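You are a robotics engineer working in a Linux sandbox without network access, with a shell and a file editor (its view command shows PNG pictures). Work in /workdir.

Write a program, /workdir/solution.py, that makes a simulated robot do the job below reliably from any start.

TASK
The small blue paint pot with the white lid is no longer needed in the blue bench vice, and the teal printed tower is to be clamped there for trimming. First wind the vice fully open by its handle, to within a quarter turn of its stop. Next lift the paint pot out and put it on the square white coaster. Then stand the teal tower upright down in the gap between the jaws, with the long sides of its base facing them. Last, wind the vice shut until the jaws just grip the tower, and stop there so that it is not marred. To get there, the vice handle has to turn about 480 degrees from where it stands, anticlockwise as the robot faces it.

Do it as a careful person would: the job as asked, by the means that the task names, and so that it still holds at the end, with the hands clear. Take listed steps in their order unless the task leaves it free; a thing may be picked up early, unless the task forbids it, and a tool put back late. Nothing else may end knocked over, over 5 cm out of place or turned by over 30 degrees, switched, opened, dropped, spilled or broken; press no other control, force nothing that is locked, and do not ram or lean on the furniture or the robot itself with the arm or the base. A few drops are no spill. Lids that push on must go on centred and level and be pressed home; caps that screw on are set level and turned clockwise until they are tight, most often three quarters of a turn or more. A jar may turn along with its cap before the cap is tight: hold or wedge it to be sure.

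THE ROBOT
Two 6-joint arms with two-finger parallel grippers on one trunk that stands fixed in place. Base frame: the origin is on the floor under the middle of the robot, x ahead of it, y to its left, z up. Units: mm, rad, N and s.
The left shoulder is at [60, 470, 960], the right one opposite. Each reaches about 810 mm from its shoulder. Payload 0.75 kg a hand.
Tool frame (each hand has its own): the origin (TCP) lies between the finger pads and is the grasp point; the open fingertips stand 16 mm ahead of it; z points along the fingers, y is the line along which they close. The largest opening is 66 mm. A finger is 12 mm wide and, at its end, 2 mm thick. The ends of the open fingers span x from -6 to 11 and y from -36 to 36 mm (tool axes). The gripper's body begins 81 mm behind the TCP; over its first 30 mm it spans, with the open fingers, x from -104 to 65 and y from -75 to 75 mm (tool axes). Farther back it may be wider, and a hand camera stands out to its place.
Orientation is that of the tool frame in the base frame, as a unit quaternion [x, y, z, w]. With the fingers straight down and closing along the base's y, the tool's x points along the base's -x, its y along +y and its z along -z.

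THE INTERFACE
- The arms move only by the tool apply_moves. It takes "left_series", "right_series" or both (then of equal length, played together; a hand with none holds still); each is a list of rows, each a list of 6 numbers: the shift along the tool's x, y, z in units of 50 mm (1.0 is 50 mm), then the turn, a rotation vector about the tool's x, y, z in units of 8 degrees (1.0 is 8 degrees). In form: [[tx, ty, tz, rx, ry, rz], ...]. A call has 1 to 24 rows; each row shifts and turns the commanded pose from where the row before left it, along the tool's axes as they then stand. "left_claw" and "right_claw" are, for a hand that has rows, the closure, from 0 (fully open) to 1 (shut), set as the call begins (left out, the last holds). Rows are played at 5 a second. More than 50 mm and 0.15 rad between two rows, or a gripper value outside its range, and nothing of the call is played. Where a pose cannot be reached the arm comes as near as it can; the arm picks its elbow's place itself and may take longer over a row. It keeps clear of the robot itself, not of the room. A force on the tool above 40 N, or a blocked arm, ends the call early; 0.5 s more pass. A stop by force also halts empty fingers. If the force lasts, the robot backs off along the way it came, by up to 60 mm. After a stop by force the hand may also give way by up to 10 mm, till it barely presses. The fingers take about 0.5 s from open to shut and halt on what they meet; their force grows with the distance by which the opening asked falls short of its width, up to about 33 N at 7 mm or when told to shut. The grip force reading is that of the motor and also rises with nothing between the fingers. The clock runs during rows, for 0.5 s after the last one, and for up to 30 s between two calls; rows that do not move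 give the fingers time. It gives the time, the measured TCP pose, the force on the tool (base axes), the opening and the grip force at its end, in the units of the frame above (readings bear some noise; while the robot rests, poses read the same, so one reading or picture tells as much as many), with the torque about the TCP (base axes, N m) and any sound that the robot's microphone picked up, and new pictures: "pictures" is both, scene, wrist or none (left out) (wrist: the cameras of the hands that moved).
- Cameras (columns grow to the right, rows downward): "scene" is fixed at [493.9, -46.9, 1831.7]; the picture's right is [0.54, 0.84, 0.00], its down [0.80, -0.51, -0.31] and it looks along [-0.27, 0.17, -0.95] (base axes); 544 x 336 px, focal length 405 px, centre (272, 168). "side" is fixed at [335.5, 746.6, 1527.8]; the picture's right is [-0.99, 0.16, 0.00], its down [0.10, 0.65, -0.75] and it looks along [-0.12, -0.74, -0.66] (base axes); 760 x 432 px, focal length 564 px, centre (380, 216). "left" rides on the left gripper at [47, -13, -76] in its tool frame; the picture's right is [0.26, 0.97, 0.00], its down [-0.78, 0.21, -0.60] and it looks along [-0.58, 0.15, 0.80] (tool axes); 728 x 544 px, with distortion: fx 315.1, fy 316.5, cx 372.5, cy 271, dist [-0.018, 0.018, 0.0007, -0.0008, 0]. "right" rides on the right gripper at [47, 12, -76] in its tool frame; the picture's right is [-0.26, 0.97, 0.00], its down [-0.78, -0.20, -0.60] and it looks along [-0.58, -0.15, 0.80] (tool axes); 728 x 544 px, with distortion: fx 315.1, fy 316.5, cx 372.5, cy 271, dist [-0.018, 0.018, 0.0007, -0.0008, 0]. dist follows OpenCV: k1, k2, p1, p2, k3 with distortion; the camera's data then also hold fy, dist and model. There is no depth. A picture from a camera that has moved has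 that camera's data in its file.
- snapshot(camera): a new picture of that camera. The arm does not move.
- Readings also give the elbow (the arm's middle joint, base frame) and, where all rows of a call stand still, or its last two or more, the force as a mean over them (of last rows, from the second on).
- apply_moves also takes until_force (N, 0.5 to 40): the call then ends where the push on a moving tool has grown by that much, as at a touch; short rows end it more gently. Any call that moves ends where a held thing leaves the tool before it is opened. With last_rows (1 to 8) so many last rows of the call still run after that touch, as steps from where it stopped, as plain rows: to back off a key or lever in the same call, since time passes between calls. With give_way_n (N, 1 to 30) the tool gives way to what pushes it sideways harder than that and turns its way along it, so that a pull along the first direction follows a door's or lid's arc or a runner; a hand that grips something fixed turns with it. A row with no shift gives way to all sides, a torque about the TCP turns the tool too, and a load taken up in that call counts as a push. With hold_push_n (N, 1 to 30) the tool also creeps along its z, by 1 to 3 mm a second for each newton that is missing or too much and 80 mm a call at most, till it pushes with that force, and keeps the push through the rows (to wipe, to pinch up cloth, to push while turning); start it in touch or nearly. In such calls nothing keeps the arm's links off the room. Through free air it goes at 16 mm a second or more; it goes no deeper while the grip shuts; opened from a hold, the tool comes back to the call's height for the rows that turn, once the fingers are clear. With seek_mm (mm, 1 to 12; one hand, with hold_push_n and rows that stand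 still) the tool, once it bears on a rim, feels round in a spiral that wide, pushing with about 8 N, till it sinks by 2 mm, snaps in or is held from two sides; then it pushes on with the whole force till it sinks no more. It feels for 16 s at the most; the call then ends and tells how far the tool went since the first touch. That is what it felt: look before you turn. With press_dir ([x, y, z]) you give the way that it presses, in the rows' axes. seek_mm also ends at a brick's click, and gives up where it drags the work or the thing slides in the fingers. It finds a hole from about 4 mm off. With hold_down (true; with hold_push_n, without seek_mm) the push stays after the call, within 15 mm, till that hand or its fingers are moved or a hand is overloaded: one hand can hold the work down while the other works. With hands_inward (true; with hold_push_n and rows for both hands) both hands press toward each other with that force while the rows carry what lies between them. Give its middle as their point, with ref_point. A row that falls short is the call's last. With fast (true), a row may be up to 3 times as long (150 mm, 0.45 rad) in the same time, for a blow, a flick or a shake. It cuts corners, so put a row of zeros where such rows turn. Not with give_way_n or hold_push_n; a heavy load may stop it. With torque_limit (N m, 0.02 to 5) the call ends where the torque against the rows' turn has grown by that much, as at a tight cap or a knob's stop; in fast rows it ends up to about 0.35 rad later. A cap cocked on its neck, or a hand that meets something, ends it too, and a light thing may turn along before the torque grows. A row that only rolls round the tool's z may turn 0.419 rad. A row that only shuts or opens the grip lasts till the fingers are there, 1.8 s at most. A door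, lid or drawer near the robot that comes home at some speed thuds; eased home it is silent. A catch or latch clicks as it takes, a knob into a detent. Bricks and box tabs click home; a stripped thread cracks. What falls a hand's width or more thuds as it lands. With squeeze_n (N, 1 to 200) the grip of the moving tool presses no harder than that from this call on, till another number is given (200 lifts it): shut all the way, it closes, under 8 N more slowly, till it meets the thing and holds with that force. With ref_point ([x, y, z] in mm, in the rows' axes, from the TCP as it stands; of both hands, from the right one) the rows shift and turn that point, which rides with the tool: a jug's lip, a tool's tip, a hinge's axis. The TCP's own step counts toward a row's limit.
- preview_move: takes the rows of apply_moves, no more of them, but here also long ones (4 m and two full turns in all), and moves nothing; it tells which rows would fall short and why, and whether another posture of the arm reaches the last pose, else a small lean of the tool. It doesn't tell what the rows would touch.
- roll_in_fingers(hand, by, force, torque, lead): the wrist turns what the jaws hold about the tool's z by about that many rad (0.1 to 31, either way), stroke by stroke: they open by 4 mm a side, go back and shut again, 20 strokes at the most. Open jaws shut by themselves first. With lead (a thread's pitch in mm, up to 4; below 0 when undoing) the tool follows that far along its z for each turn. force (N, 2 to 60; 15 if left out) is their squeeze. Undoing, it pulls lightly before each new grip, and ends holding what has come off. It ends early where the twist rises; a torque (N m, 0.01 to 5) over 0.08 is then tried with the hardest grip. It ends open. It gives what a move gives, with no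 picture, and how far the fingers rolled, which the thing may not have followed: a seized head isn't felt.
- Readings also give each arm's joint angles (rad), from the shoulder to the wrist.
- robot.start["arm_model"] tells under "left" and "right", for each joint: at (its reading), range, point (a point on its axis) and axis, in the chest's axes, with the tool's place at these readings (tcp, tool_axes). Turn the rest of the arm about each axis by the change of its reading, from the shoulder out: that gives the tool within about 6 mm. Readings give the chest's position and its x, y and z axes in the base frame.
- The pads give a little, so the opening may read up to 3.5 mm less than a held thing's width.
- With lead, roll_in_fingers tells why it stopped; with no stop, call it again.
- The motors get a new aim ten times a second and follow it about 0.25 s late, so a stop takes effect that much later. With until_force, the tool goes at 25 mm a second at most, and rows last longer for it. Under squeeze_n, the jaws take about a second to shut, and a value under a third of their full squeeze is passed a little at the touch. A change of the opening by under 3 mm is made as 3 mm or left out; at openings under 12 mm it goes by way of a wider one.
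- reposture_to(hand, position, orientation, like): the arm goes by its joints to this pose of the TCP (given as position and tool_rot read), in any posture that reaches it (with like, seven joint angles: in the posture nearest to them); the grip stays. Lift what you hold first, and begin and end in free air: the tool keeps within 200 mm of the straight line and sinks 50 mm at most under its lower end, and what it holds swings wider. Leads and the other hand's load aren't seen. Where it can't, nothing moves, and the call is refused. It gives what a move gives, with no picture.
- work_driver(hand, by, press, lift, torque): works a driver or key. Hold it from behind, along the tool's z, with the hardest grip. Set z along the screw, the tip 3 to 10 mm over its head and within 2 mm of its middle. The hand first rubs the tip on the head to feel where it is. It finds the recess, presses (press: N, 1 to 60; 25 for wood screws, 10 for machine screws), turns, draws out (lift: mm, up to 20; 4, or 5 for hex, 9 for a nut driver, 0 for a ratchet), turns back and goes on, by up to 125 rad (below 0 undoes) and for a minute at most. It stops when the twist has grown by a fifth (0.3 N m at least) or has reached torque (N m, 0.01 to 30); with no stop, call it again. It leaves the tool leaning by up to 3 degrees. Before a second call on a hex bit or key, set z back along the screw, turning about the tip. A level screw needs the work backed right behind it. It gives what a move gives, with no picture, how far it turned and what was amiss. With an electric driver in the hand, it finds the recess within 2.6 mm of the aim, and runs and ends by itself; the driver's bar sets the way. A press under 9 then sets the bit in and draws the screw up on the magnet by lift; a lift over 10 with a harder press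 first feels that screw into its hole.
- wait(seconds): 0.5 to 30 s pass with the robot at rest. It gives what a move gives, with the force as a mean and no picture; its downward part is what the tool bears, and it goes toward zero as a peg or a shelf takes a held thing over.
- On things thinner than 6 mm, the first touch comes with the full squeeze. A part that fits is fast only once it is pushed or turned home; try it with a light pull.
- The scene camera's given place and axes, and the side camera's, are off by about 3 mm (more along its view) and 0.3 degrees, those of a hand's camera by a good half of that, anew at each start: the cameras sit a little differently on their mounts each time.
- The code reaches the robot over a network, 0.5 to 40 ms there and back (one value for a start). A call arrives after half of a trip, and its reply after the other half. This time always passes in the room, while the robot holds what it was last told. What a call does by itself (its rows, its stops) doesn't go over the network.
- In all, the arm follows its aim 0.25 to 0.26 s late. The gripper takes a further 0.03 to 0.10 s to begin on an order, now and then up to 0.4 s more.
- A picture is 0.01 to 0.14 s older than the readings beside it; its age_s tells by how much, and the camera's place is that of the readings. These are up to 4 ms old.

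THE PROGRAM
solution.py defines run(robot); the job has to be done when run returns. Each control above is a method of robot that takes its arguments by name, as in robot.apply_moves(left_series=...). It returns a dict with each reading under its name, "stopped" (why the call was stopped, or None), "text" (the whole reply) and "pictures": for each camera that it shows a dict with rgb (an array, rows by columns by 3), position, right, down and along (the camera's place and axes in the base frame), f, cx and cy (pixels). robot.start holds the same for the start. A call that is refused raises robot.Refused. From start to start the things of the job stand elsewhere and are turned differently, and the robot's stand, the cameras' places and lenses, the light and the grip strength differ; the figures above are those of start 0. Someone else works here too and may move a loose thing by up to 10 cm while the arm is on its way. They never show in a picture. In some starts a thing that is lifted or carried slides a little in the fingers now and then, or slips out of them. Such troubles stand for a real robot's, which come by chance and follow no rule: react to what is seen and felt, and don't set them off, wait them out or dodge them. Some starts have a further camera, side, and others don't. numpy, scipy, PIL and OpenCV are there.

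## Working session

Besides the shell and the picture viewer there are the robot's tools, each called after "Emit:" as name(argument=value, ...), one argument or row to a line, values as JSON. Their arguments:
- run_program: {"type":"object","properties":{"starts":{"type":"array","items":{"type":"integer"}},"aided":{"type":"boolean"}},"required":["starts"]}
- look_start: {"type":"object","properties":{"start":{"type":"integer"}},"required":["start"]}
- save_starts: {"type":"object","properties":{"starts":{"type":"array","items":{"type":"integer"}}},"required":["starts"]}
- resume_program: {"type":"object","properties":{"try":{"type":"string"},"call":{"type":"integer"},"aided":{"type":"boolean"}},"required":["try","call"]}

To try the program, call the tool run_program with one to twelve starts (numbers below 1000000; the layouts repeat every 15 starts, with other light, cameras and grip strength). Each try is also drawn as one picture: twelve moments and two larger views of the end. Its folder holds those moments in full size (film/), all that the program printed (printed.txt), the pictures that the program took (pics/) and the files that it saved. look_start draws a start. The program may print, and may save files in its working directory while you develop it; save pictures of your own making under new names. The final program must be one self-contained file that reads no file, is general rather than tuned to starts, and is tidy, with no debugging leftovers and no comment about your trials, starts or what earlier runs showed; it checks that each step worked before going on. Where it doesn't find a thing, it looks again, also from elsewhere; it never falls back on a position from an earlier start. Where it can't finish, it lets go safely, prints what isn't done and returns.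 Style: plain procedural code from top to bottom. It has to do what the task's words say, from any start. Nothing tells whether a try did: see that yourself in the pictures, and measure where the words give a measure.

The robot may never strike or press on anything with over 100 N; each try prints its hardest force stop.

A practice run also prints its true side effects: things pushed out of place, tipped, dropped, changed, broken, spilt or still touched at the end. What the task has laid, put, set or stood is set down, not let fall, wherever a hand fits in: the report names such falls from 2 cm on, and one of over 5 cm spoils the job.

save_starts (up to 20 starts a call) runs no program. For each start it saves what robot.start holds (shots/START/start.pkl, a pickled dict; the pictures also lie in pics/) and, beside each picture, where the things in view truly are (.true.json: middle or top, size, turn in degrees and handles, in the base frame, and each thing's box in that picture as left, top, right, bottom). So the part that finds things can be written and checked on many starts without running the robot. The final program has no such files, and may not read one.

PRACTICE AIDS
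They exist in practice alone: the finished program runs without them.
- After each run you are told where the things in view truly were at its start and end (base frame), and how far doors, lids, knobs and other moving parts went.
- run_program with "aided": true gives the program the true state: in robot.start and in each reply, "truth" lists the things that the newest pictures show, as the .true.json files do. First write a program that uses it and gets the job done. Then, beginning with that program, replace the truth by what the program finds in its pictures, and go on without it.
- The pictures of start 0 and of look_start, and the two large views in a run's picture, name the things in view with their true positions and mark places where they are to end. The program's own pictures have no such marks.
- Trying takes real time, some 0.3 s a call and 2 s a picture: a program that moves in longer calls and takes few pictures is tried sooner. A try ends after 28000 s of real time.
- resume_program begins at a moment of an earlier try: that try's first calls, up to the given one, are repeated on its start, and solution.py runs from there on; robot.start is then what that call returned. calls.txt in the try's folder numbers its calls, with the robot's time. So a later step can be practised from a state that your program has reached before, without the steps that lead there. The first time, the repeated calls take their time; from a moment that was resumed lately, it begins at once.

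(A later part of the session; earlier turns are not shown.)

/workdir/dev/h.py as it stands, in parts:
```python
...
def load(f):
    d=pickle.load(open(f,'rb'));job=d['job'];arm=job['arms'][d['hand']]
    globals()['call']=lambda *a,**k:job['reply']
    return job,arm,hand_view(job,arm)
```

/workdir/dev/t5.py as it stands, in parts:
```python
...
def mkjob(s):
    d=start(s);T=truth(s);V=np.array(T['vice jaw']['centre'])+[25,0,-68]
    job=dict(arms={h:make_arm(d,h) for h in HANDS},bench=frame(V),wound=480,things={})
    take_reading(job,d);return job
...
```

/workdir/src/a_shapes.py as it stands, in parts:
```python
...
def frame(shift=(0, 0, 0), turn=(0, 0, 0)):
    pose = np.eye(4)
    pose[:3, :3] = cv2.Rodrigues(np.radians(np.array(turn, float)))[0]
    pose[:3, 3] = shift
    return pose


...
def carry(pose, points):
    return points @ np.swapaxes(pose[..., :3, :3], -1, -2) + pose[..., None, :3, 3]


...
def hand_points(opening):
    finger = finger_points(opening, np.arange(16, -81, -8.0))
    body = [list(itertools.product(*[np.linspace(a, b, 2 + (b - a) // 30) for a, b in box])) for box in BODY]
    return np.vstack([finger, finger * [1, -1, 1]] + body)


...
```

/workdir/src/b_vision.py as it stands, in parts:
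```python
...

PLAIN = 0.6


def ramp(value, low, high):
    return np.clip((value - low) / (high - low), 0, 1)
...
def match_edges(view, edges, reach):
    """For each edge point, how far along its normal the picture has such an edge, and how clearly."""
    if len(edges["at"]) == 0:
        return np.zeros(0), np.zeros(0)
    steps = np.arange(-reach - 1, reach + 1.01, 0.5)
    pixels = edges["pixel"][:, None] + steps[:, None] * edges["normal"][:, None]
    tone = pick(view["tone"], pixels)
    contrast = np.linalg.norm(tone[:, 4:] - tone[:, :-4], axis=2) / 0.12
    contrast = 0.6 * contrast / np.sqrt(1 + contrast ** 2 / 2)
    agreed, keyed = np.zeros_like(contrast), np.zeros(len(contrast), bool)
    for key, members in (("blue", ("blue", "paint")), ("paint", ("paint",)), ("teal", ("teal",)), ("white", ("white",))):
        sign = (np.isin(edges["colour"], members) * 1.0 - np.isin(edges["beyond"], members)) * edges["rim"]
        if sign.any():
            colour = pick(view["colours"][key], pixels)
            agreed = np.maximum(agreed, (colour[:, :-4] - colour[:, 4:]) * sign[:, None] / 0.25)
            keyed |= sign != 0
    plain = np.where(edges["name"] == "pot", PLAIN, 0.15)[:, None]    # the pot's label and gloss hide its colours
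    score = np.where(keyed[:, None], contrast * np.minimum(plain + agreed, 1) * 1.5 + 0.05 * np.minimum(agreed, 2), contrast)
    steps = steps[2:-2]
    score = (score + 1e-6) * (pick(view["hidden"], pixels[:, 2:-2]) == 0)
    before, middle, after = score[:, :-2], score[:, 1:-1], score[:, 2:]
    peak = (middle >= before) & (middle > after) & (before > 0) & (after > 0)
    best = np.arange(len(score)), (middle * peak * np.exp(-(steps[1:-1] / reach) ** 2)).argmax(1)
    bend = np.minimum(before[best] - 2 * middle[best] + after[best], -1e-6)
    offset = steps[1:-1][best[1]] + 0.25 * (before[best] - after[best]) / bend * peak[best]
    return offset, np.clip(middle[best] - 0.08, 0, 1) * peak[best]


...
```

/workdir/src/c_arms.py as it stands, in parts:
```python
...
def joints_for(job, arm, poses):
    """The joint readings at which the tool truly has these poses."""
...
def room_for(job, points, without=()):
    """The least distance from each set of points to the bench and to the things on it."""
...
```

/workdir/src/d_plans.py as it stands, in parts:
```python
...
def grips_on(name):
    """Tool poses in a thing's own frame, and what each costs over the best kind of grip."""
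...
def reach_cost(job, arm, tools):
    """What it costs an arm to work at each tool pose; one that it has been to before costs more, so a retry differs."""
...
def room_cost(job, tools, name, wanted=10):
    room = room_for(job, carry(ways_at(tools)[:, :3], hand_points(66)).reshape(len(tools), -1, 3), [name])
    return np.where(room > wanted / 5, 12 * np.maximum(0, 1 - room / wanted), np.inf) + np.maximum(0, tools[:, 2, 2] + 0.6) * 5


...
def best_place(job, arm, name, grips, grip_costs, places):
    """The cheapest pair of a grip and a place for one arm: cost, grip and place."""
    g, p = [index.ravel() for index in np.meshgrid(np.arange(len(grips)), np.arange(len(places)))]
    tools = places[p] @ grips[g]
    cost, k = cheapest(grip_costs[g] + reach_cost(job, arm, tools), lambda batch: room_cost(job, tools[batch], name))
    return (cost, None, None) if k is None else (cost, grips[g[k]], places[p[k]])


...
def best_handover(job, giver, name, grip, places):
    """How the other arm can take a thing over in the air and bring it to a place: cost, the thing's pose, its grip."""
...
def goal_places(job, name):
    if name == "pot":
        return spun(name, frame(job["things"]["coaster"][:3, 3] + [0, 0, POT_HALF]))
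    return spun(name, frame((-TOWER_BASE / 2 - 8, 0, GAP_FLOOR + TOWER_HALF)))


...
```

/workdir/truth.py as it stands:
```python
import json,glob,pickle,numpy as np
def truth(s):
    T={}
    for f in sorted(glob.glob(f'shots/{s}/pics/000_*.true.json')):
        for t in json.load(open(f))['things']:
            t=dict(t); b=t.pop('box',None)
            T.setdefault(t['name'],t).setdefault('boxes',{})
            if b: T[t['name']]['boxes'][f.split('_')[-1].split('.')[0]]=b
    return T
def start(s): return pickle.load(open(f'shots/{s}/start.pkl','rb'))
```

```bash
cd /workdir && python3 - <<'E'
p='src/b_vision.py';s=open(p).read()
s=s.replace("PLAIN = 0.6\n\n\n","").replace('"pot", PLAIN, 0.15','"pot", 0.4, 0.15')
open(p,'w').write(s)
E
head -8 src/b_vision.py; cat dev/t6.py; cat dev/t19.py; cat dev/t18.py; cat sm.py; ls dev; ls runs/019_start27 | head -80; grep -n "pick\|deliver" runs/019_start27/log.txt
```

```text
# ---------------------------------------------------------------- pictures

def ramp(value, low, high):
    return np.clip((value - low) / (high - low), 0, 1)


__name__='x'
exec(open('/workdir/dev/t5.py').read())
def desc(job,arm,t):
    return '%s p%s z%s x%s q%s room %.0f'%(arm['hand'],t[:3,3].round(),t[:3,2].round(2),t[:3,0].round(2),joints_for(job,arm,t).round(),room_for(job,carry(t,hand_points(66)),[name]))
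def gd(g): return 'h %.0f beta %.0f'%(g[2,3],np.degrees(np.arctan2(-g[2,0],-g[2,2])))
for s in map(int,sys.argv[2:]):
    job=mkjob(s);job['wound']=30
    job['things']=dict(pot=frame((-6.5,5,133.5),(0,71,0)),tower=frame((34,-210,39)),coaster=frame((34,190,6)))
    for name in('pot','tower'):
        t0=time.time();P=goal_places(job,name)
        c,arm,g=best_pick(job,name,P)
        if g is None: print(s,job['bench'][:2,3],name,'none');break
        d=best_place(job,arm,name,g[None],np.zeros(1),P)
        print(s,job['bench'][:2,3],name,'%.1f'%c,arm['hand'],gd(g),'%.1fs'%(time.time()-t0),'direct %.1f'%d[0])
        if sys.argv[1]==name:print('    ',desc(job,arm,job['things'][name]@g))
        if d[0]>HANDOVER_COST+2:
            t0=time.time();c,m,g2=best_handover(job,arm,name,g,P);print('   handover %.1f %.1fs'%(c,time.time()-t0))
            if m is not None:
                o=other_arm(job,arm);d=best_place(job,o,name,g2[None],np.zeros(1),P)
                print('     ',desc(job,arm,m@g),'\n     ',desc(job,o,m@g2),gd(g2),'hands',hands_cost(g,g2[None]),'\n     ',desc(job,o,d[2]@g2))
        job['things'][name]=P[0]
__name__='x'
exec(open('/workdir/dev/t15.py').read())
__name__='__main__'
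from multiprocessing import Pool
import os
cv2.setNumThreads(1)
def note(*a): pass
def loadview(f):
    d=pickle.load(open(f,'rb'));job=pickle.loads(d['job']);arm=job['arms'][d['hand']];r=d['reply'];D=os.path.dirname(f)
    p=sorted(g for g in glob.glob(D+'/pics/*t.png') if '/000_' not in g)[sorted(glob.glob(D+'/view*.pkl'),key=lambda g:g[-9:]).index(f)]
    r['pictures']={d['hand']:pic(p)};take_reading(job,r)
    globals()['call']=lambda *a,**k:r
    return job,arm,hand_view(job,arm)
def true_pose(t,V,name):
    c=np.array(t['centre'])-V
    if name=='coaster': return frame(c+[0,0,3])
    if name=='tower': return frame(c,(0,0,t['yaw']+90))
    return frame(c,(0,0,t['yaw']+180))@frame(turn=(0,t['tilt'],0))
def one(f):
    job,arm,v=loadview(f);s=int(re.search(r'start(\d+)',f)[1]);V=np.r_[VV[s%15],860]+[2,0,0];out=[]
    for name in ('pot','tower','coaster'):
        T=[t for t in job['reply'].get('truth') or [] if t['name'].endswith(name)]
        if not T or any(a['held']==name for a in job['arms'].values()): continue
        tp=true_pose(T[0],V,name);P=in_camera(v,{**all_but(job,name),name:tp})
        seen=support(v,P,(name,))[0];full=support(dict(v,hidden=v['hidden']*0),{name:P[name]},(name,))[0]
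        if P[name][2,3]<40 or seen<60 or seen<.6*full: continue
        for mode in ('prior','search'):
            j=dict(job,things={k:p for k,p in job['things'].items() if k!=name or mode=='prior'})
            if mode=='prior' and name not in j['things']: continue
            p=seen_at(j,name,[v])
            e=None if p is None else (np.linalg.norm(p[:3,3]-tp[:3,3]),abs(lean_of(p)-T[0]['tilt']))
            out.append((name,mode,e,f[5:-4],int(seen),None if (e is not None and e[0]<7 and e[1]<6) else draw(v,{name:P[name] if p is None else inverse(v['camera'])@p},size=300,text='%s %s %s'%(f[14:-10],mode[0],'none' if e is None else np.round(e)))))
    return out
if __name__=='__main__' and len(sys.argv)>1 and sys.argv[0].endswith('t19.py'):
  fs=sorted(sum([glob.glob('runs/%s*/view*.pkl'%a) for a in sys.argv[1:]],[]))
  R=sum(Pool(2).map(one,fs),[])
  for name in ('pot','tower','coaster'):
    for mode in ('prior','search'):
        r=[x for x in R if x[:2]==(name,mode)];E=np.array([x[2] for x in r if x[2]])
        print(name,mode,len(r),'none',sum(x[2] is None for x in r),'bad',sum(x[2] is not None and x[5] is not None for x in r),'median',np.median(E,0))
  bad=[x for x in R if x[5] is not None];bad.sort(key=lambda x:(x[2] is None,x[1]))
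  pickle.dump(bad,open('v/bad.pkl','wb'))
  sheet([x[5] for x in bad][:24],6)
__name__='x'
exec(open('/workdir/dev/t15.py').read())
exec(open('/workdir/dev/h.py').read())
__name__='__main__'
from multiprocessing import Pool
cv2.setNumThreads(1)
def note(*a):
    if a[0]=='held': globals()['LAST']=a
def one(f):
    job,arm,v=load(f);name=arm['held'];s=int(re.search(r'start(\d+)',f)[1]);V=np.r_[VV[s%15],860]+[2,0,0]
    T=[t for t in job['reply'].get('truth') or [] if t['name'].endswith(name)]
    p0=tool_of(job,arm)@arm['grip'];t0=time.time();ok=check_grip(job,arm,v);p=tool_of(job,arm)@arm['grip']
    if not T: return f,None,''
    e=p[:3,3]+V-T[0]['centre'];de=lean_of(p)-T[0]['tilt']
    txt='%s %s %s %s x%s err %s tilt %.0f (before %.0f) %s %.1fs'%(f[5:-4],name,ok,LAST[4],LAST[5][[0,1,2,4]].round(1),e.round(),de,lean_of(p0)-T[0]['tilt'],LAST[-1][:6],time.time()-t0)
    return f,(np.linalg.norm(e),abs(de),ok),txt,draw(v,LAST[3],size=300,text=f[9:-4])
fs=sorted(sum([glob.glob('runs/%s*/held*.pkl'%a) for a in sys.argv[1:]],[]))
R=[r for r in Pool(2).map(one,fs) if r[1]]
bad=[r for r in R if r[1][0]>5.5 or r[1][1]>3.5 or not r[1][2]]
for r in bad: print(r[2])
E=np.array([r[1] for r in R]);print(len(R),'median',np.median(E,0),'p90',np.percentile(E,90,axis=0),R[0][2][-5:])
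if bad: sheet([r[3] for r in bad][:18],6)
import sys,glob,re
# one-line-per-event summary of the unusual things in runs
for d in sorted(sum([glob.glob(f'runs/{a}*') for a in sys.argv[1:]],[])):
    L=open(d+'/log.txt').read().splitlines();print('==',d,open(d+'/printed.txt').read().strip()[-100:])
    ev=[];sh=[]
    for l in L:
        t=l[:6].strip();b=l[7:]
        if b.startswith('STOP'): ev.append(t+' STOP '+('left-tool' if 'left the tool' in b else 'force' if 'force on' in b else b[5:70]))
        elif b.startswith(('pick','deliver','lost','checkpoint')): ev.append(t+' '+b.replace('checkpoint','CP'))
        elif b.startswith('knob'): ev.append(t+' knob')
        elif 'search' in b and 'False' not in b and float(t)>20: ev.append(t+' '+b.split(' ',1)[1])
        elif ' held ' in b:
            m=re.search(r'share (\S+) \[(.*?)\]',b);x=[float(v) for v in m[2].split()]
            if float(m[1])<=.6 or max(map(abs,x[:3]))>4 or abs(x[4])>6: ev.append(t+' HELD %s %s'%(m[1],[x[0],x[2],x[4]]))
        elif ' vice ' in b: sh.append(float(re.search(r'share (\S+)',b)[1]))
        elif ' crank ' in b and float(b.split()[-1])<=25: ev.append(t+' CRANK?'+b.split()[-1])
    print('  ','; '.join(ev));print('   vice fits %d, <0.6: %d, median %.2f'%(len(sh),sum(s<.6 for s in sh),sorted(sh)[len(sh)//2] if sh else 0))
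D.json
ba.py
base.py
e1.py
e2.py
e3.py
fric.py
h.py
kinfit.py
poses.pkl
show.py
t1.py
t10.py
t11.py
t12.py
t13.py
t14.py
t15.py
t16.py
t17.py
t18.py
t19.py
t2.py
t3.py
t4.py
t5.py
t6.py
t7.py
t8.py
t9.py
tail.py
vice0.py
vis0.py
x1.py
x2.py
x3.py
x4.py
x5.py
x6.py
x7.py
calls.txt
film
film.png
held026.pkl
held028.pkl
held034.pkl
held037.pkl
held040.pkl
held054.pkl
held057.pkl
held059.pkl
held094.pkl
held096.pkl
held098.pkl
log.txt
n000.jpg
n001.jpg
n002.jpg
n003.jpg
n004.jpg
n005.jpg
n006.jpg
n007.jpg
n008.jpg
n009.jpg
n010.jpg
n011.jpg
n012.jpg
n013.jpg
n014.jpg
n015.jpg
n016.jpg
n017.jpg
n018.jpg
n019.jpg
n020.jpg
n021.jpg
n022.jpg
n023.jpg
n024.jpg
n025.jpg
n026.jpg
n027.jpg
n028.jpg
n029.jpg
n030.jpg
n031.jpg
n032.jpg
n033.jpg
n034.jpg
n035.jpg
n036.jpg
n037.jpg
n038.jpg
n039.jpg
n040.jpg
n041.jpg
n042.jpg
n043.jpg
n044.jpg
n045.jpg
n046.jpg
n047.jpg
n048.jpg
n049.jpg
n050.jpg
n051.jpg
n052.jpg
n053.jpg
n054.jpg
n055.jpg
n056.jpg
n057.jpg
n058.jpg
n059.jpg
n060.jpg
n061.jpg
n062.jpg
n063.jpg
n064.jpg
48:  86.7 pick pot 0 inf None
49:  86.7 pick pot 1 21.8 left
61: 120.8 deliver left inf 16.4
77: 168.7 deliver right 0.0 inf
99: 214.4 pick pot 0 inf None
100: 214.4 pick pot 1 14.9 right
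114: 238.9 deliver right 8.1 inf
133: 286.1 pick pot 0 inf None
134: 286.1 pick pot 1 4.0 right
152: 322.8 pick pot 0 inf None
153: 322.8 pick pot 1 4.0 right
171: 361.4 pick pot 0 inf None
172: 361.4 pick pot 1 3.8 right
187: 384.4 deliver right 1.5 inf
205: 430.6 pick pot 0 inf None
206: 430.6 pick pot 1 7.0 right
```

```bash
cd /workdir; cat dev/t16.py; cat sheet.py
```

```text
__name__='x'
exec(open('/workdir/dev/t15.py').read())
def note(*a): globals()['LOG']=LOG+[a]
for d in sys.argv[1:]:
    LOG=[]
    if d.isdigit():
        s=int(d);P=start(s)['pictures'];pics={c:P[c] for c in ('scene','side') if c in P}
    else:
        s=int(re.search(r'start(\d+)',d)[1])
        fs={c:sorted(f for f in glob.glob(d+'/pics/*_%s.png'%c) if '/000' not in f)[:1] for c in('scene','side')}
        pics={c:pic(f[0]) for c,f in fs.items() if f}
    V=np.r_[VV[s%15],860]+[2,0,0]
    class R:
        def snapshot(self,camera): return dict(pictures=pics)
    job=dict(robot=R(),cameras={c:None for c in pics},arms={},wound=480,things={});t0=time.time()
    views=survey(job)
    out=[s]+[(float(sh),None if b is None else (b[:3]-V).round().tolist()) for sh,b in LOG[0][1]]
    if views:
        out+=['fused',difference(job['bench'],frame(V))[[0,1,2,5]].round(1)]
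        for name,T in (('pot',(-6.5,5,133.5)),('tower',(34,-210,39)),('coaster',(34,190,6))):
            ok=locate(job,name,views);out+=[name,(job['things'][name][:3,3]-T).round() if ok else None]
    print(*out,'%.0fs'%(time.time()-t0))
import sys,glob,cv2,numpy as np
d=sys.argv[1];fs=sorted(glob.glob(f'runs/{d}*/n*.jpg'))
if len(sys.argv)>2:
    keep=set()
    for a in sys.argv[2:]:
        lo,_,hi=a.partition('-');keep|=set(range(int(lo),int(hi or lo)+1))
    fs=[f for f in fs if int(f[-7:-4]) in keep]
ims=[cv2.imread(f) for f in fs];c=min(len(ims),6)
while len(ims)%c: ims.append(ims[0]*0)
cv2.imwrite('v/m.png',np.vstack([np.hstack(ims[i:i+c]) for i in range(0,len(ims),c)]))
```

```bash
cd /workdir && cat dev/t5.py dev/t15.py; python3 - <<'E'
import pickle,numpy as np
np.set_printoptions(precision=1,suppress=True,linewidth=200)
j=pickle.load(open('runs/019_start27/open.pkl','rb'))
for h,a in j['arms'].items():
    print(h,{k:a[k] for k in('shoulder','lengths','low','high','errors')})
print(j['bench'],j['things'])
E
sed -n 40,135p runs/019_start27/log.txt | cut -c1-200
```

```text
exec(open('/workdir/dev/show.py').read())
def mkjob(s):
    d=start(s);T=truth(s);V=np.array(T['vice jaw']['centre'])+[25,0,-68]
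    job=dict(arms={h:make_arm(d,h) for h in HANDS},bench=frame(V),wound=480,things={})
    take_reading(job,d);return job
if __name__=='__main__':
  for s in (0,3,5):
    job=mkjob(s)
    for h,a in job['arms'].items():
        print(s,h,a['lengths'],a['signs'],a['zeros'].round(2),a['low'],a['high'],a['joints'],difference(forward(a,a['joints'])[0],a['read']).round(2),joints_for(job,a,tool_of(job,a))-a['joints'])
        side=np.sign(a['shoulder'][1]);print(joints_for(job,a,inverse(job['bench'])@pointing(a['shoulder'] + [190, -70 * side, 210], -20 * side, 20)))
  for run,s in(('006_start0',0),('006_start5',5)):
    job=mkjob(s);E=[]
    for t,r in pickle.load(open(f'runs/{run}/log.pkl','rb')):
        if 'clock' in r:
            take_reading(job,r)
            for h,a in job['arms'].items():E.append(difference(forward(a,a['joints'])[0],a['read']))
    print(np.mean(E,0).round(2),np.std(E,0).round(2),np.abs(E).max(0).round(2))
exec(open('/workdir/dev/show.py').read())
import json,re
from PIL import Image
VV={0:(394,70),1:(394,70),9:(394,70),2:(494,-80),3:(444,-80),4:(494,20),12:(494,20),5:(344,20),7:(344,20),8:(344,20),6:(444,70),10:(394,20),11:(344,70),13:(494,-30),14:(444,-30)}
def pic(f):
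    d=json.load(open(f[:-3]+'json'));d['rgb']=np.array(Image.open(f))[...,:3];return d
def note(*a):pass
if __name__=='__main__':
  ims=[]
  for d in sys.argv[1:]:
    s=int(re.search(r'start(\d+)',d)[1]);V=np.r_[VV[s%15],860]+[2,0,0]
    fs=[sorted(f for f in glob.glob(d+'/pics/*_%s.png'%c) if '/000' not in f)[:1] for c in('scene','side')]
    views=[make_view(pic(f[0])) for f in fs if f]
    for vs in ([views]+([[v] for v in views] if len(views)>1 else [])):
        B,sh=find_bench(vs);print(s,len(vs),None if B is None else difference(B,frame(V)),round(sh,2))
    B,sh=find_bench(views)
    for v in views:
        x,_=fit([v],('vice','jaw'),lambda x,_:vice_in(inverse(nudged(v['given'],x))@frame(V),480),np.zeros(6),[3,3,4,.3,.3,.3],(6,4,3,2))
        P=vice_in(inverse(nudged(v['given'],x))@frame(V),480);print('  true',x,np.array(support(v,P,('vice','jaw'))))
        ims+=[draw(v,P,size=400),draw(v,vice_in(inverse(v['given'])@B,480),size=400)]
  sheet(ims,4)
left {'shoulder': array([ 60.2, 470.1, 959.9]), 'lengths': array([305.8, 300. , 199.8]), 'low': array([-175. , -182.8,   10. , -175. ,   12. , -175. ]), 'high': array([175. ,  -8.8, 166.7, 175. , 126. , 175. ]), 'errors': array([-0.2,  0.1,  0.1,  0.2, -0.3, -1.2,  0.5,  0.3, -0.6,  0.1,  1.1, -1.2, -0.2])}
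right {'shoulder': array([  59.8, -469.9,  959.9]), 'lengths': array([305.8, 300. , 199.7]), 'low': array([-175. , -182.8,   10. , -175. ,   12. , -175. ]), 'high': array([175. ,  -8.8, 166.8, 175. , 126. , 175. ]), 'errors': array([-1. ,  0.2, -0.8,  2.6,  1. ,  1.4, -0.7, -0.2,  0.6, -2.1,  1. ,  0.6, -0.5])}
[[  1.   -0.    0.  497.1]
 [  0.    1.    0.   18.1]
 [  0.    0.    1.  861.3]
 [  0.    0.    0.    1. ]] {'pot': array([[  0.3,  -0. ,   1. ,  -5.8],
       [ -0. ,   1. ,   0. ,   4.1],
       [ -1. ,  -0. ,   0.3, 133.4],
       [  0. ,   0. ,   0. ,   1. ]]), 'tower': array([[  -1. ,   -0. ,   -0. ,   34. ],
       [   0. ,   -1. ,    0. , -210.8],
       [  -0. ,    0. ,    1. ,   38.5],
       [   0. ,    0. ,    0. ,    1. ]]), 'coaster': array([[  1. ,  -0. ,  -0. ,  34. ],
       [  0. ,   1. ,  -0. , 190.2],
       [  0. ,   0. ,   1. ,   6.5],
       [  0. ,   0. ,   0. ,   1. ]])}
  83.0 #16 vice  seen 75 share 0.71 [ 0.3  0.4 -0.3  0.1  0.1  0. ] reach 16
  83.0 #17 vice  seen 73 share 0.73 [ 0.5  0.6 -0.   0.1  0.1 -0. ] reach 51
  83.0 #18 coaster  seen 174 share 0.99 [-0.8 -0.1 -1.2  0.1  0.2 -0.7]
  85.7 view left [-44.2 -54.6  36.5  -0.1  83.4   2.5]
  86.7 #19 vice  seen 363 share 0.85 [-0.1  0.4  0.8 -0.  -0.1 -0. ] reach 10
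  86.7 #20 pot  seen 133 share 0.63 [-12.4   2.8  -0.9   1.6 -11.8  -5.3]
  86.7 TRUTH  handle 28.80 | pot [483.0, 24.0, 990.0] tilt 53 yaw -174.0 | coaster [530.0, 210.0, 863.0] tilt 0 yaw 180.0 | tower [530.0, -190.0, 899.0] tilt 0 yaw -90.0 | jaw 0.50
  86.7 in place? pot -51.4 -183.2 95.4 62.3 [ 0.5 -0.  -0.9]
  86.7 pick pot 0 inf None
  86.7 pick pot 1 21.8 left
 103.1 view left [-60.8 -49.5  47.6  33.2  72.9 121.1]
 104.0 #21 vice  seen 401 share 0.92 [ 1.9 -0.5  1.5 -0.1  0.1 -0.1] reach 15
 104.0 #22 pot  seen 156 share 0.97 [ 4.6 -3.1 -0.9 -3.  -8.1  4.1]
 106.6 view left [-60.6 -46.9  53.3  43.2  64.1 107.9]
 107.5 #23 vice  seen 404 share 0.88 [ 0.1 -0.1 -0.6 -0.   0.2  0. ] reach 9
 107.5 #24 pot  seen 162 share 0.97 [ 0.8 -0.1 -1.   0.1  0.1 -0.1]
 117.4 gripped pot 35.9 [-1.4  1.5 -4.6  0.2  0.5  0.2]
 119.9 view left [-58.5 -44.3  42.7  39.9  69.1 116. ]
 120.8 #25 vice  seen 117 share 0.80 [-0.  -0.3 -0.5 -0.1  0.1 -0.1] reach 8
 120.8 #26 held pot share 0.87 [-0.7  0.2  1.  -0.  -0.3 -0.1] 35.9 1
 120.8    est [-12.7   3.7 189.3] tilt 55 true [483.0, 23.0, 1050.0] 54 -174.0 [380.  20. 918.]
 120.8 deliver left inf 16.4
 137.8 view left [ -50.7  -52.4   58.8   44.7   33.9 -142.4]
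 138.7 #27 vice  seen 268 share 0.76 [ 0.6  0.6 -0.1 -0.1 -0.   0.1] reach 18
 138.7 #28 held pot share 0.93 [ 0.2  0.4  0.3 -0.2  0.4 -0.1] 35.9 1
 138.7    est [ 26.4 -11.4 208.4] tilt 94 true [521.0, 8.0, 1070.0] 94 166.0 [380.  20. 918.]
 146.4 view right [ 24.9 -53.2  68.4  79.7  56.5 110.6]
 147.3 #29 vice  seen 369 share 0.90 [-0.  -1.1 -0.6 -0.1  0.1 -0.2] reach 17
 147.3 #30 pot offered [ 0.9 -0.  -1.2  0.2 -0.1  0.2]
 149.7 view right [ 28.9 -49.8  64.5  81.   53.7 110.9]
 150.6 #31 vice  seen 373 share 0.93 [-0.3  0.2 -0.   0.  -0.   0. ] reach 9
 150.6 #32 pot offered [ 0.8  0.  -1.7  0.9 -0.3  0. ]
 155.4 gripped pot 38.9 [ 1.2 -0.3  0.2  0.1  0.3 -0.3]
 167.8 view right [ 31.8 -45.7  59.4  82.2  50.5 111.4]
 168.7 #33 vice  seen 265 share 0.95 [-0.2  0.1 -0.1 -0.   0.1 -0. ] reach 9
 168.7 #34 held pot share 0.71 [  6.2   0.3   2.9   0.1 -37.7  -0. ] 38.9 9
 168.7    est [ 23.   -9.8 195.6] tilt 63 true [522.0, 11.0, 1064.0] 94 165.0 [380.  20. 918.]
 168.7 deliver right 0.0 inf
 178.7 view right [ 34.6 -40.2  36.7   8.8  78.8 137. ]
 179.6 #35 vice  seen 312 share 0.68 [-0.4 -1.3  0.1  0.   0.   0.2] reach 28
 179.6 #36 vice  seen 314 share 0.70 [-0.8 -0.7  1.3 -0.3 -0.2  0.3] reach 70
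 179.6 #37 held pot share 0.81 [-0.6  0.6  0.6 -0.  -0.1  0.1] 38.9 1
 179.6    est [  31.5 -130.7   98.7] tilt 1 true [527.0, -102.0, 962.0] 38 168.0 [380.  20. 918.]
 187.5 view right [ 34.7 -39.5  45.2   9.5  70.2 135.7]
 188.4 #38 vice  seen 181 share 0.61 [ 0.3 -0.8 -0.1 -0.1  0.1 -0.1] reach 46
 188.4 #39 vice  seen 183 share 0.59 [ 0.5 -1.9  2.3 -0.1 -0.2 -0. ] reach 70
 188.4 #40 held pot share 0.80 [-0.4  0.1  0.1  0.1 -0.2  0.1] 38.9 1
 188.4    est [  30.5 -130.2   47. ] tilt 0 true [527.0, -101.0, 911.0] 37 168.0 [380.  20. 918.]
 192.2 down [ 0.8  0.7  2.2  0.3 -0.6  0.5] [0.2, 0.0, 4.9]
 205.9 view left [-26.6 -72.   87.2  -0.5  50.2   3.9]
 206.8 #41 vice  seen 59 share 0.62 [ 0.2  0.2 -0.2  0.1 -0.   0.1] reach 15
 206.8 #42 vice  seen 60 share 0.78 [ 1.3  0.1 -0.2  0.2 -0.2 -0.2] reach 55
 206.8 #43 coaster  seen 179 share 1.00 [ 1.5 -0.6 -0.1  0.2 -0.3 -0.3]
 213.5 view right [ 37.5 -63.8  70.9  -1.9  57.9  -2.5]
 214.4 #44 vice  seen 215 share 0.80 [-1.1  0.4 -1.1 -0.   0.3  0. ] reach 13
 214.4 #45 pot  seen 118 share 0.15 [-11.7 -19.8  -1.7  -4.6  -2.1   0. ]
 214.4 #46 pot search [  29.5 -139.    18.7]
 214.4 TRUTH  handle 28.80 | pot [525.0, -119.0, 879.0] tilt 88 yaw 165.0 | coaster [530.0, 210.0, 863.0] tilt 0 yaw 180.0 | tower [530.0, -190.0, 899.0] tilt 0 yaw -90.0 | jaw 0.50
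 214.4 in place? pot -5.2 -328.5 -18.3 87.4 [-0. -0. -1.]
 214.4 pick pot 0 inf None
 214.4 pick pot 1 14.9 right
 225.5 view right [ 27.2 -53.2  69.4  21.4  56.2 119.6]
 226.4 #47 vice  seen 56 share 0.53 [ 0.1 -0.2 -0.2 -0.  -0.   0. ] reach 50
 226.4 #48 vice  seen 52 share 0.65 [ 0.1 -0.7 -0.8 -0.2  0.   0.1] reach 70
 226.4 #49 pot  seen 164 share 0.85 [ 1.3  0.2  0.3  0.1 -0.   0.5]
 228.9 view right [ 28.4 -48.2  68.3  22.5  52.8 118.5]
 229.8 #50 vice  seen 43 share 0.86 [-0.1 -0.2 -0.4 -0.1  0.   0. ] reach 70
 229.8 #51 vice  seen 40 share 0.65 [ 0.5 -1.1 -1.1 -0.1  0.  -0.1] reach 70
 229.8 #52 pot  seen 159 share 0.77 [-0.7 -0.2 -0.3 -0.2  0.   0.1]
 235.4 gripped pot 38.9 [ 0.4  2.4 -0.5 -0.1 -0.1  0.4]
 238.0 view right [ 29.9 -47.4  61.4  19.8  59.  123.1]
 238.9 #53 vice  seen 93 share 0.75 [-0.  -0.6 -0.3 -0.1  0.2 -0.1] reach 48
 238.9 #54 held pot share 0.74 [ 0.1  0.1  0.4 -0.2  0.9  0.5] 38.9 9
 238.9    est [  28.4 -141.4   71.6] tilt 87 true [523.0, -121.0, 931.0] 87 165.0 [380.  20. 918.]
 238.9 deliver right 8.1 inf
 248.8 view right [ 52.6 -51.7  76.5 -75.   45.6  94.9]
 249.8 #55 vice  seen 96 share 0.70 [-0.3  0.4 -0.1  0.1  0.1  0.3] reach 70
 249.8 #56 vice  seen 96 share 0.69 [ 0.6  0.6 -0.4  0.  -0.   0.5] reach 70
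 249.8 #57 held pot share 0.55 [-0.9  0.4  1.2 -0.4  0.3  0.1] 38.9 9
 249.8    est [  30.2 -129.3   93.9] tilt 0 true [526.0, -109.0, 956.0] 1 -90.0 [380.  20. 918.]
 256.2 view right [ 52.6 -47.4  79.  -81.3  44.  103.9]
 257.1 #58 vice  seen 101 share 0.77 [-0.2  0.3 -0.  -0.1 -0.   0.2] reach 70
 257.1 #59 held pot share 0.53 [-0.8  0.5  1.2 -0.2  0.2  0.2] 38.9 9
 257.1    est [  30.1 -129.2   46.9] tilt 0 true [526.0, -109.0, 908.0] 0 -91.0 [380.  20. 918.]
 264.9 down [ 0.5  1.2  0.1  0.6 -0.6  0.2] [-0.4, 0.1, 4.6]
 277.7 view left [-27.3 -71.7  86.9  -1.8  50.8   4.2]
 278.6 #60 vice  seen 62 share 0.79 [-0.3  0.1  0.1  0.1  0.1 -0.1] reach 15
 278.6 #61 coaster  seen 176 share 1.00 [-0.3  0.5  0.2 -0.1  0.1 -0. ]
 285.2 view right [ 37.3 -63.8  70.6  -3.   58.   -2.1]
 286.1 #62 vice  seen 213 share 0.80 [ 0.3  0.4  0.8  0.2 -0.1  0. ] reach 12
 286.1 #63 pot  seen 132 share 0.87 [ 1.6  2.7 -1.3  0.2 -0.4 -0. ]
 286.1 TRUTH  handle 28.80 | pot [528.0, -108.0, 891.0] tilt 0 yaw -90.0 | coaster [530.0, 210.0, 863.0] tilt 0 yaw 180.0 | tower [530.0, -190.0, 899.0] tilt 0 yaw -90.0 | jaw 0.50
 286.1 in place? pot -2.8 -317.3 -6.8 0.4 [ 1. -0.  0.]
 286.1 pick pot 0 inf None
 286.1 pick pot 1 4.0 right
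 296.1 view right [ 21.6 -36.5  40.4  38.1  82.5  90.6]
```

```bash
cd /workdir && export OMP_NUM_THREADS=1 OPENBLAS_NUM_THREADS=1 && cat dev/show.py | head -20; cat > dev/t20.py <<'E'
__name__='x'
exec(open('/workdir/dev/t5.py').read())
def note(*a):pass
name='pot'
def desc(job,arm,t):
    return '%s p%s z%s x%s q%s room %.0f'%(arm['hand'],t[:3,3].round(),t[:3,2].round(2),t[:3,0].round(2),joints_for(job,arm,t).round(),room_for(job,carry(t,hand_points(66)),[name]))
def gd(g): return 'h %.0f beta %.0f'%(g[2,3],np.degrees(np.arctan2(-g[2,0],-g[2,2])))
job=mkjob(12);job['wound']=30
for pot in (frame((-13,4,131),(0,54,0)),frame((-6.5,5,133.5),(0,74,0)),frame((30,-130,31.7))):
  job['things']=dict(pot=pot,tower=frame((34,-210,39)),coaster=frame((34,190,6)))
  P=goal_places(job,'pot')
  grips,kinds=grips_on('pot');tools=pot@grips
  for arm in job['arms'].values():
    r=reach_cost(job,arm,tools);u=np.isfinite(r);rc=np.full(len(r),np.inf)
    if u.any(): rc[u]=room_cost(job,tools[u],'pot')
    c=kinds+r+rc;print(arm['hand'],u.sum(),np.isfinite(c).sum())
    for k in np.argsort(c)[:60:6]:
        if np.isfinite(c[k]):
            t0=time.time();h=best_handover(job,arm,'pot',grips[k],P)[0]
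            print('  ',gd(grips[k]),'%.1f %.1f %.1f'%(kinds[k],r[k],rc[k]),desc(job,arm,tools[k]),'direct %.1f'%best_place(job,arm,'pot',grips[k][None],np.zeros(1),P)[0],'hand %.1f %.1fs'%(h,time.time()-t0))
E
python3 dev/t20.py
```

```text
import sys;sys.path+=['/workdir','/workdir/dev']
import glob
exec(''.join(open(f).read() for f in sorted(glob.glob('/workdir/src/[a-y]_*.py'))))
from truth import truth,start
import pickle,time
np.set_printoptions(precision=2,suppress=True,linewidth=220)
def draw(v,poses,names=None,size=500,box=None,text=''):
    e=visible_edges(v,poses,names or list(poses))
    if box is None and len(e['pixel']):
        lo,hi=e['pixel'].min(0),e['pixel'].max(0);c=(lo+hi)/2;w=max(60,int((hi-lo).max()*1.1+16))
    elif box is None: c=np.array(v['rgb'].shape[1::-1])/2;w=v['rgb'].shape[1]
    else: c=np.array(box[:2],float);w=box[2]
    s=size/w
    M=np.array([[s,0,size/2-s*c[0]],[0,s,size/2-s*c[1]]])
    im=(255*(v['rgb']/255.)**.75).astype(np.uint8);im[v['hidden']>0,0]//=2
    im=cv2.warpAffine(im,M,(size,size),flags=cv2.INTER_CUBIC)
    for u,r in zip(e['pixel'],e['rim']):
        cv2.circle(im,tuple(((M[:,:2]@u+M[:,2])*8).astype(int)),8,(255,0,0) if r else (0,255,0),-1,cv2.LINE_AA,3)
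    cv2.putText(im,text,(3,14),0,.5,(255,255,0),1)
    return im[...,::-1]
left 281 37
   h -11 beta -100 2.0 0.0 0.2 left p[-23.   4. 127.] z[ 0.72 -0.   -0.69] x[0.69 0.   0.72] q[-59. -43.  52.  44.  62. 106.] room 10 direct inf hand inf 0.3s
   h 1 beta -110 2.0 0.0 4.0 left p[-14.   4. 134.] z[ 0.83 -0.   -0.56] x[0.56 0.   0.83] q[-60. -44.  57.  58.  58.  96.] room 7 direct inf hand inf 0.3s
   h -10 beta -90 2.0 3.8 2.3 left p[-23.   4. 128.] z[ 0.59 -0.   -0.81] x[ 0.81 -0.    0.59] q[-57. -40.  42.  32.  70. 117.] room 8 direct inf hand inf 0.3s
   h 25 beta -80 4.0 0.0 8.4 left p[  5.   5. 147.] z[ 0.36 -0.49 -0.79] x[ 0.89 -0.09  0.46] q[-43. -48.  52.  -8.  49. 152.] room 3 direct inf hand inf 0.3s
   h 23 beta -110 14.0 0.0 0.2 left p[  4.   4. 147.] z[ 0.83 -0.   -0.56] x[0.56 0.   0.83] q[-59. -42.  51.  56.  59. 101.] room 18 direct inf hand inf 0.3s
   h 22 beta 120 12.0 0.0 3.8 left p[  4.   5. 146.] z[ 0.9  -0.22 -0.38] x[-0.42 -0.13 -0.9 ] q[ -57.  -50.   71.   80.   40. -110.] room 8 direct inf hand inf 0.3s
   h 23 beta -110 14.0 4.7 6.3 left p[  4.   5. 146.] z[ 0.76 -0.47 -0.46] x[0.59 0.17 0.79] q[-51. -55.  77.  69.  18.  76.] room 5 direct inf hand inf 0.3s
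right 218 20
   h -11 beta -110 2.0 1.1 3.1 right p[-24.   4. 127.] z[ 0.83 -0.   -0.56] x[0.56 0.   0.83] q[  64.  -34.   40.  -55.   65. -100.] room 8 direct inf hand 15.0 3.4s
   h 24 beta -90 4.0 0.0 7.9 right p[  5.   2. 147.] z[ 0.51  0.5  -0.7 ] x[0.81 0.   0.59] q[  49.  -44.   49.   -5.   40. -138.] room 3 direct inf hand inf 0.9s
   h 22 beta -120 14.0 0.0 1.1 right p[  4.   3. 146.] z[ 0.9   0.22 -0.38] x[ 0.42 -0.13  0.9 ] q[ 60. -42.  57. -73.  44. -78.] room 13 direct inf hand inf 0.8s
   h 23 beta -110 14.0 3.0 6.3 right p[  4.   3. 146.] z[ 0.76  0.47 -0.46] x[ 0.59 -0.17  0.79] q[ 54. -48.  65. -60.  23. -84.] room 5 direct inf hand inf 0.8s
left 221 24
   h -12 beta 120 0.0 0.0 0.0 left p[-18.   5. 133.] z[ 0.72  0.   -0.69] x[-0.69  0.   -0.72] q[-59. -43.  50.  44.  63. -72.] room 10 direct inf hand inf 0.2s
   h 0 beta 120 0.0 0.0 7.2 left p[ -7.   5. 136.] z[ 0.72  0.   -0.69] x[-0.69  0.   -0.72] q[-57. -42.  47.  43.  63. -70.] room 4 direct inf hand inf 0.2s
   h -11 beta -110 2.0 0.0 7.8 left p[-18.   6. 133.] z[ 0.58 -0.24 -0.78] x[0.81 0.09 0.58] q[-53. -49.  57.  24.  49. 116.] room 4 direct inf hand inf 0.3s
   h 22 beta 120 12.0 5.0 1.6 left p[ 14.   5. 142.] z[ 0.72  0.   -0.69] x[-0.69  0.   -0.72] q[-56. -38.  40.  41.  65. -66.] room 9 direct inf hand inf 0.3s
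right 172 9
   h -12 beta 130 0.0 5.1 1.7 right p[-19.   5. 132.] z[ 0.83  0.   -0.56] x[-0.56  0.   -0.83] q[ 63. -33.  38. -55.  65.  78.] room 9 direct inf hand 10.5 5.2s
   h 0 beta 130 0.0 11.2 8.4 right p[ -7.   5. 136.] z[ 0.83  0.   -0.56] x[-0.56  0.   -0.83] q[ 62. -32.  34. -54.  66.  76.] room 3 direct inf hand 12.5 2.6s
left 72 0
right 501 77
   h 27 beta 20 2.0 0.0 0.0 right p[  30. -131.   59.] z[ 0.09  0.33 -0.94] x[-0.24 -0.91 -0.34] q[ 33. -39.  48.  14.  67. -46.] room 19 direct inf hand inf 1.0s
   h 5 beta -30 2.0 0.0 1.2 right p[  30. -131.   36.] z[ 0.13  0.48 -0.87] x[0.22 0.84 0.5 ] q[ 31. -42.  61.  26.  52. 123.] room 9 direct inf hand inf 0.0s
   h 27 beta -30 4.0 0.0 0.0 right p[  30. -131.   58.] z[ 0.13  0.48 -0.87] x[0.22 0.84 0.5 ] q[ 31. -44.  59.  25.  55. 125.] room 18 direct inf hand inf 1.1s
   h 27 beta 20 2.0 0.9 3.0 right p[  29. -130.   59.] z[ 0.33 -0.09 -0.94] x[-0.91  0.24 -0.34] q[ 44. -35.  41. -18.  74.  62.] room 8 direct inf hand inf 1.0s
   h -8 beta 50 0.0 0.0 7.0 right p[  28. -130.   24.] z[ 0.77  0.   -0.64] x[-0.64  0.   -0.77] q[ 49. -44.  76. -64.  40.  95.] room 4 direct inf hand inf 0.8s
   h 27 beta -20 4.0 0.0 4.5 right p[  29. -130.   59.] z[ 0.34 -0.   -0.94] x[ 0.94 -0.    0.34] q[  42.  -39.   48.  -15.   67. -134.] room 6 direct inf hand inf 1.0s
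   h 27 beta -30 4.0 0.0 5.1 right p[  29. -131.   58.] z[ 0.25  0.43 -0.87] x[0.43 0.75 0.5 ] q[ 33. -47.  65.  18.  46. 144.] room 6 direct inf hand inf 1.2s
   h 27 beta 10 2.0 6.9 1.2 right p[  30. -130.   59.] z[ 0.12  0.12 -0.98] x[-0.7  -0.7  -0.17] q[ 37. -34.  37.   1.  77.  -8.] room 9 direct inf hand inf 0.9s
   h 25 beta 70 2.0 0.0 8.5 right p[  27. -131.   57.] z[ 0.91  0.24 -0.34] x[-0.33 -0.09 -0.94] q[  48.  -49.   92. -120.   36.  138.] room 4 direct inf hand inf 1.1s
   h 27 beta -30 4.0 0.0 7.1 right p[  29. -130.   58.] z[ 0.48  0.13 -0.87] x[0.84 0.22 0.5 ] q[  42.  -47.   64.  -18.   47. -143.] room 4 direct inf hand inf 1.2s
```

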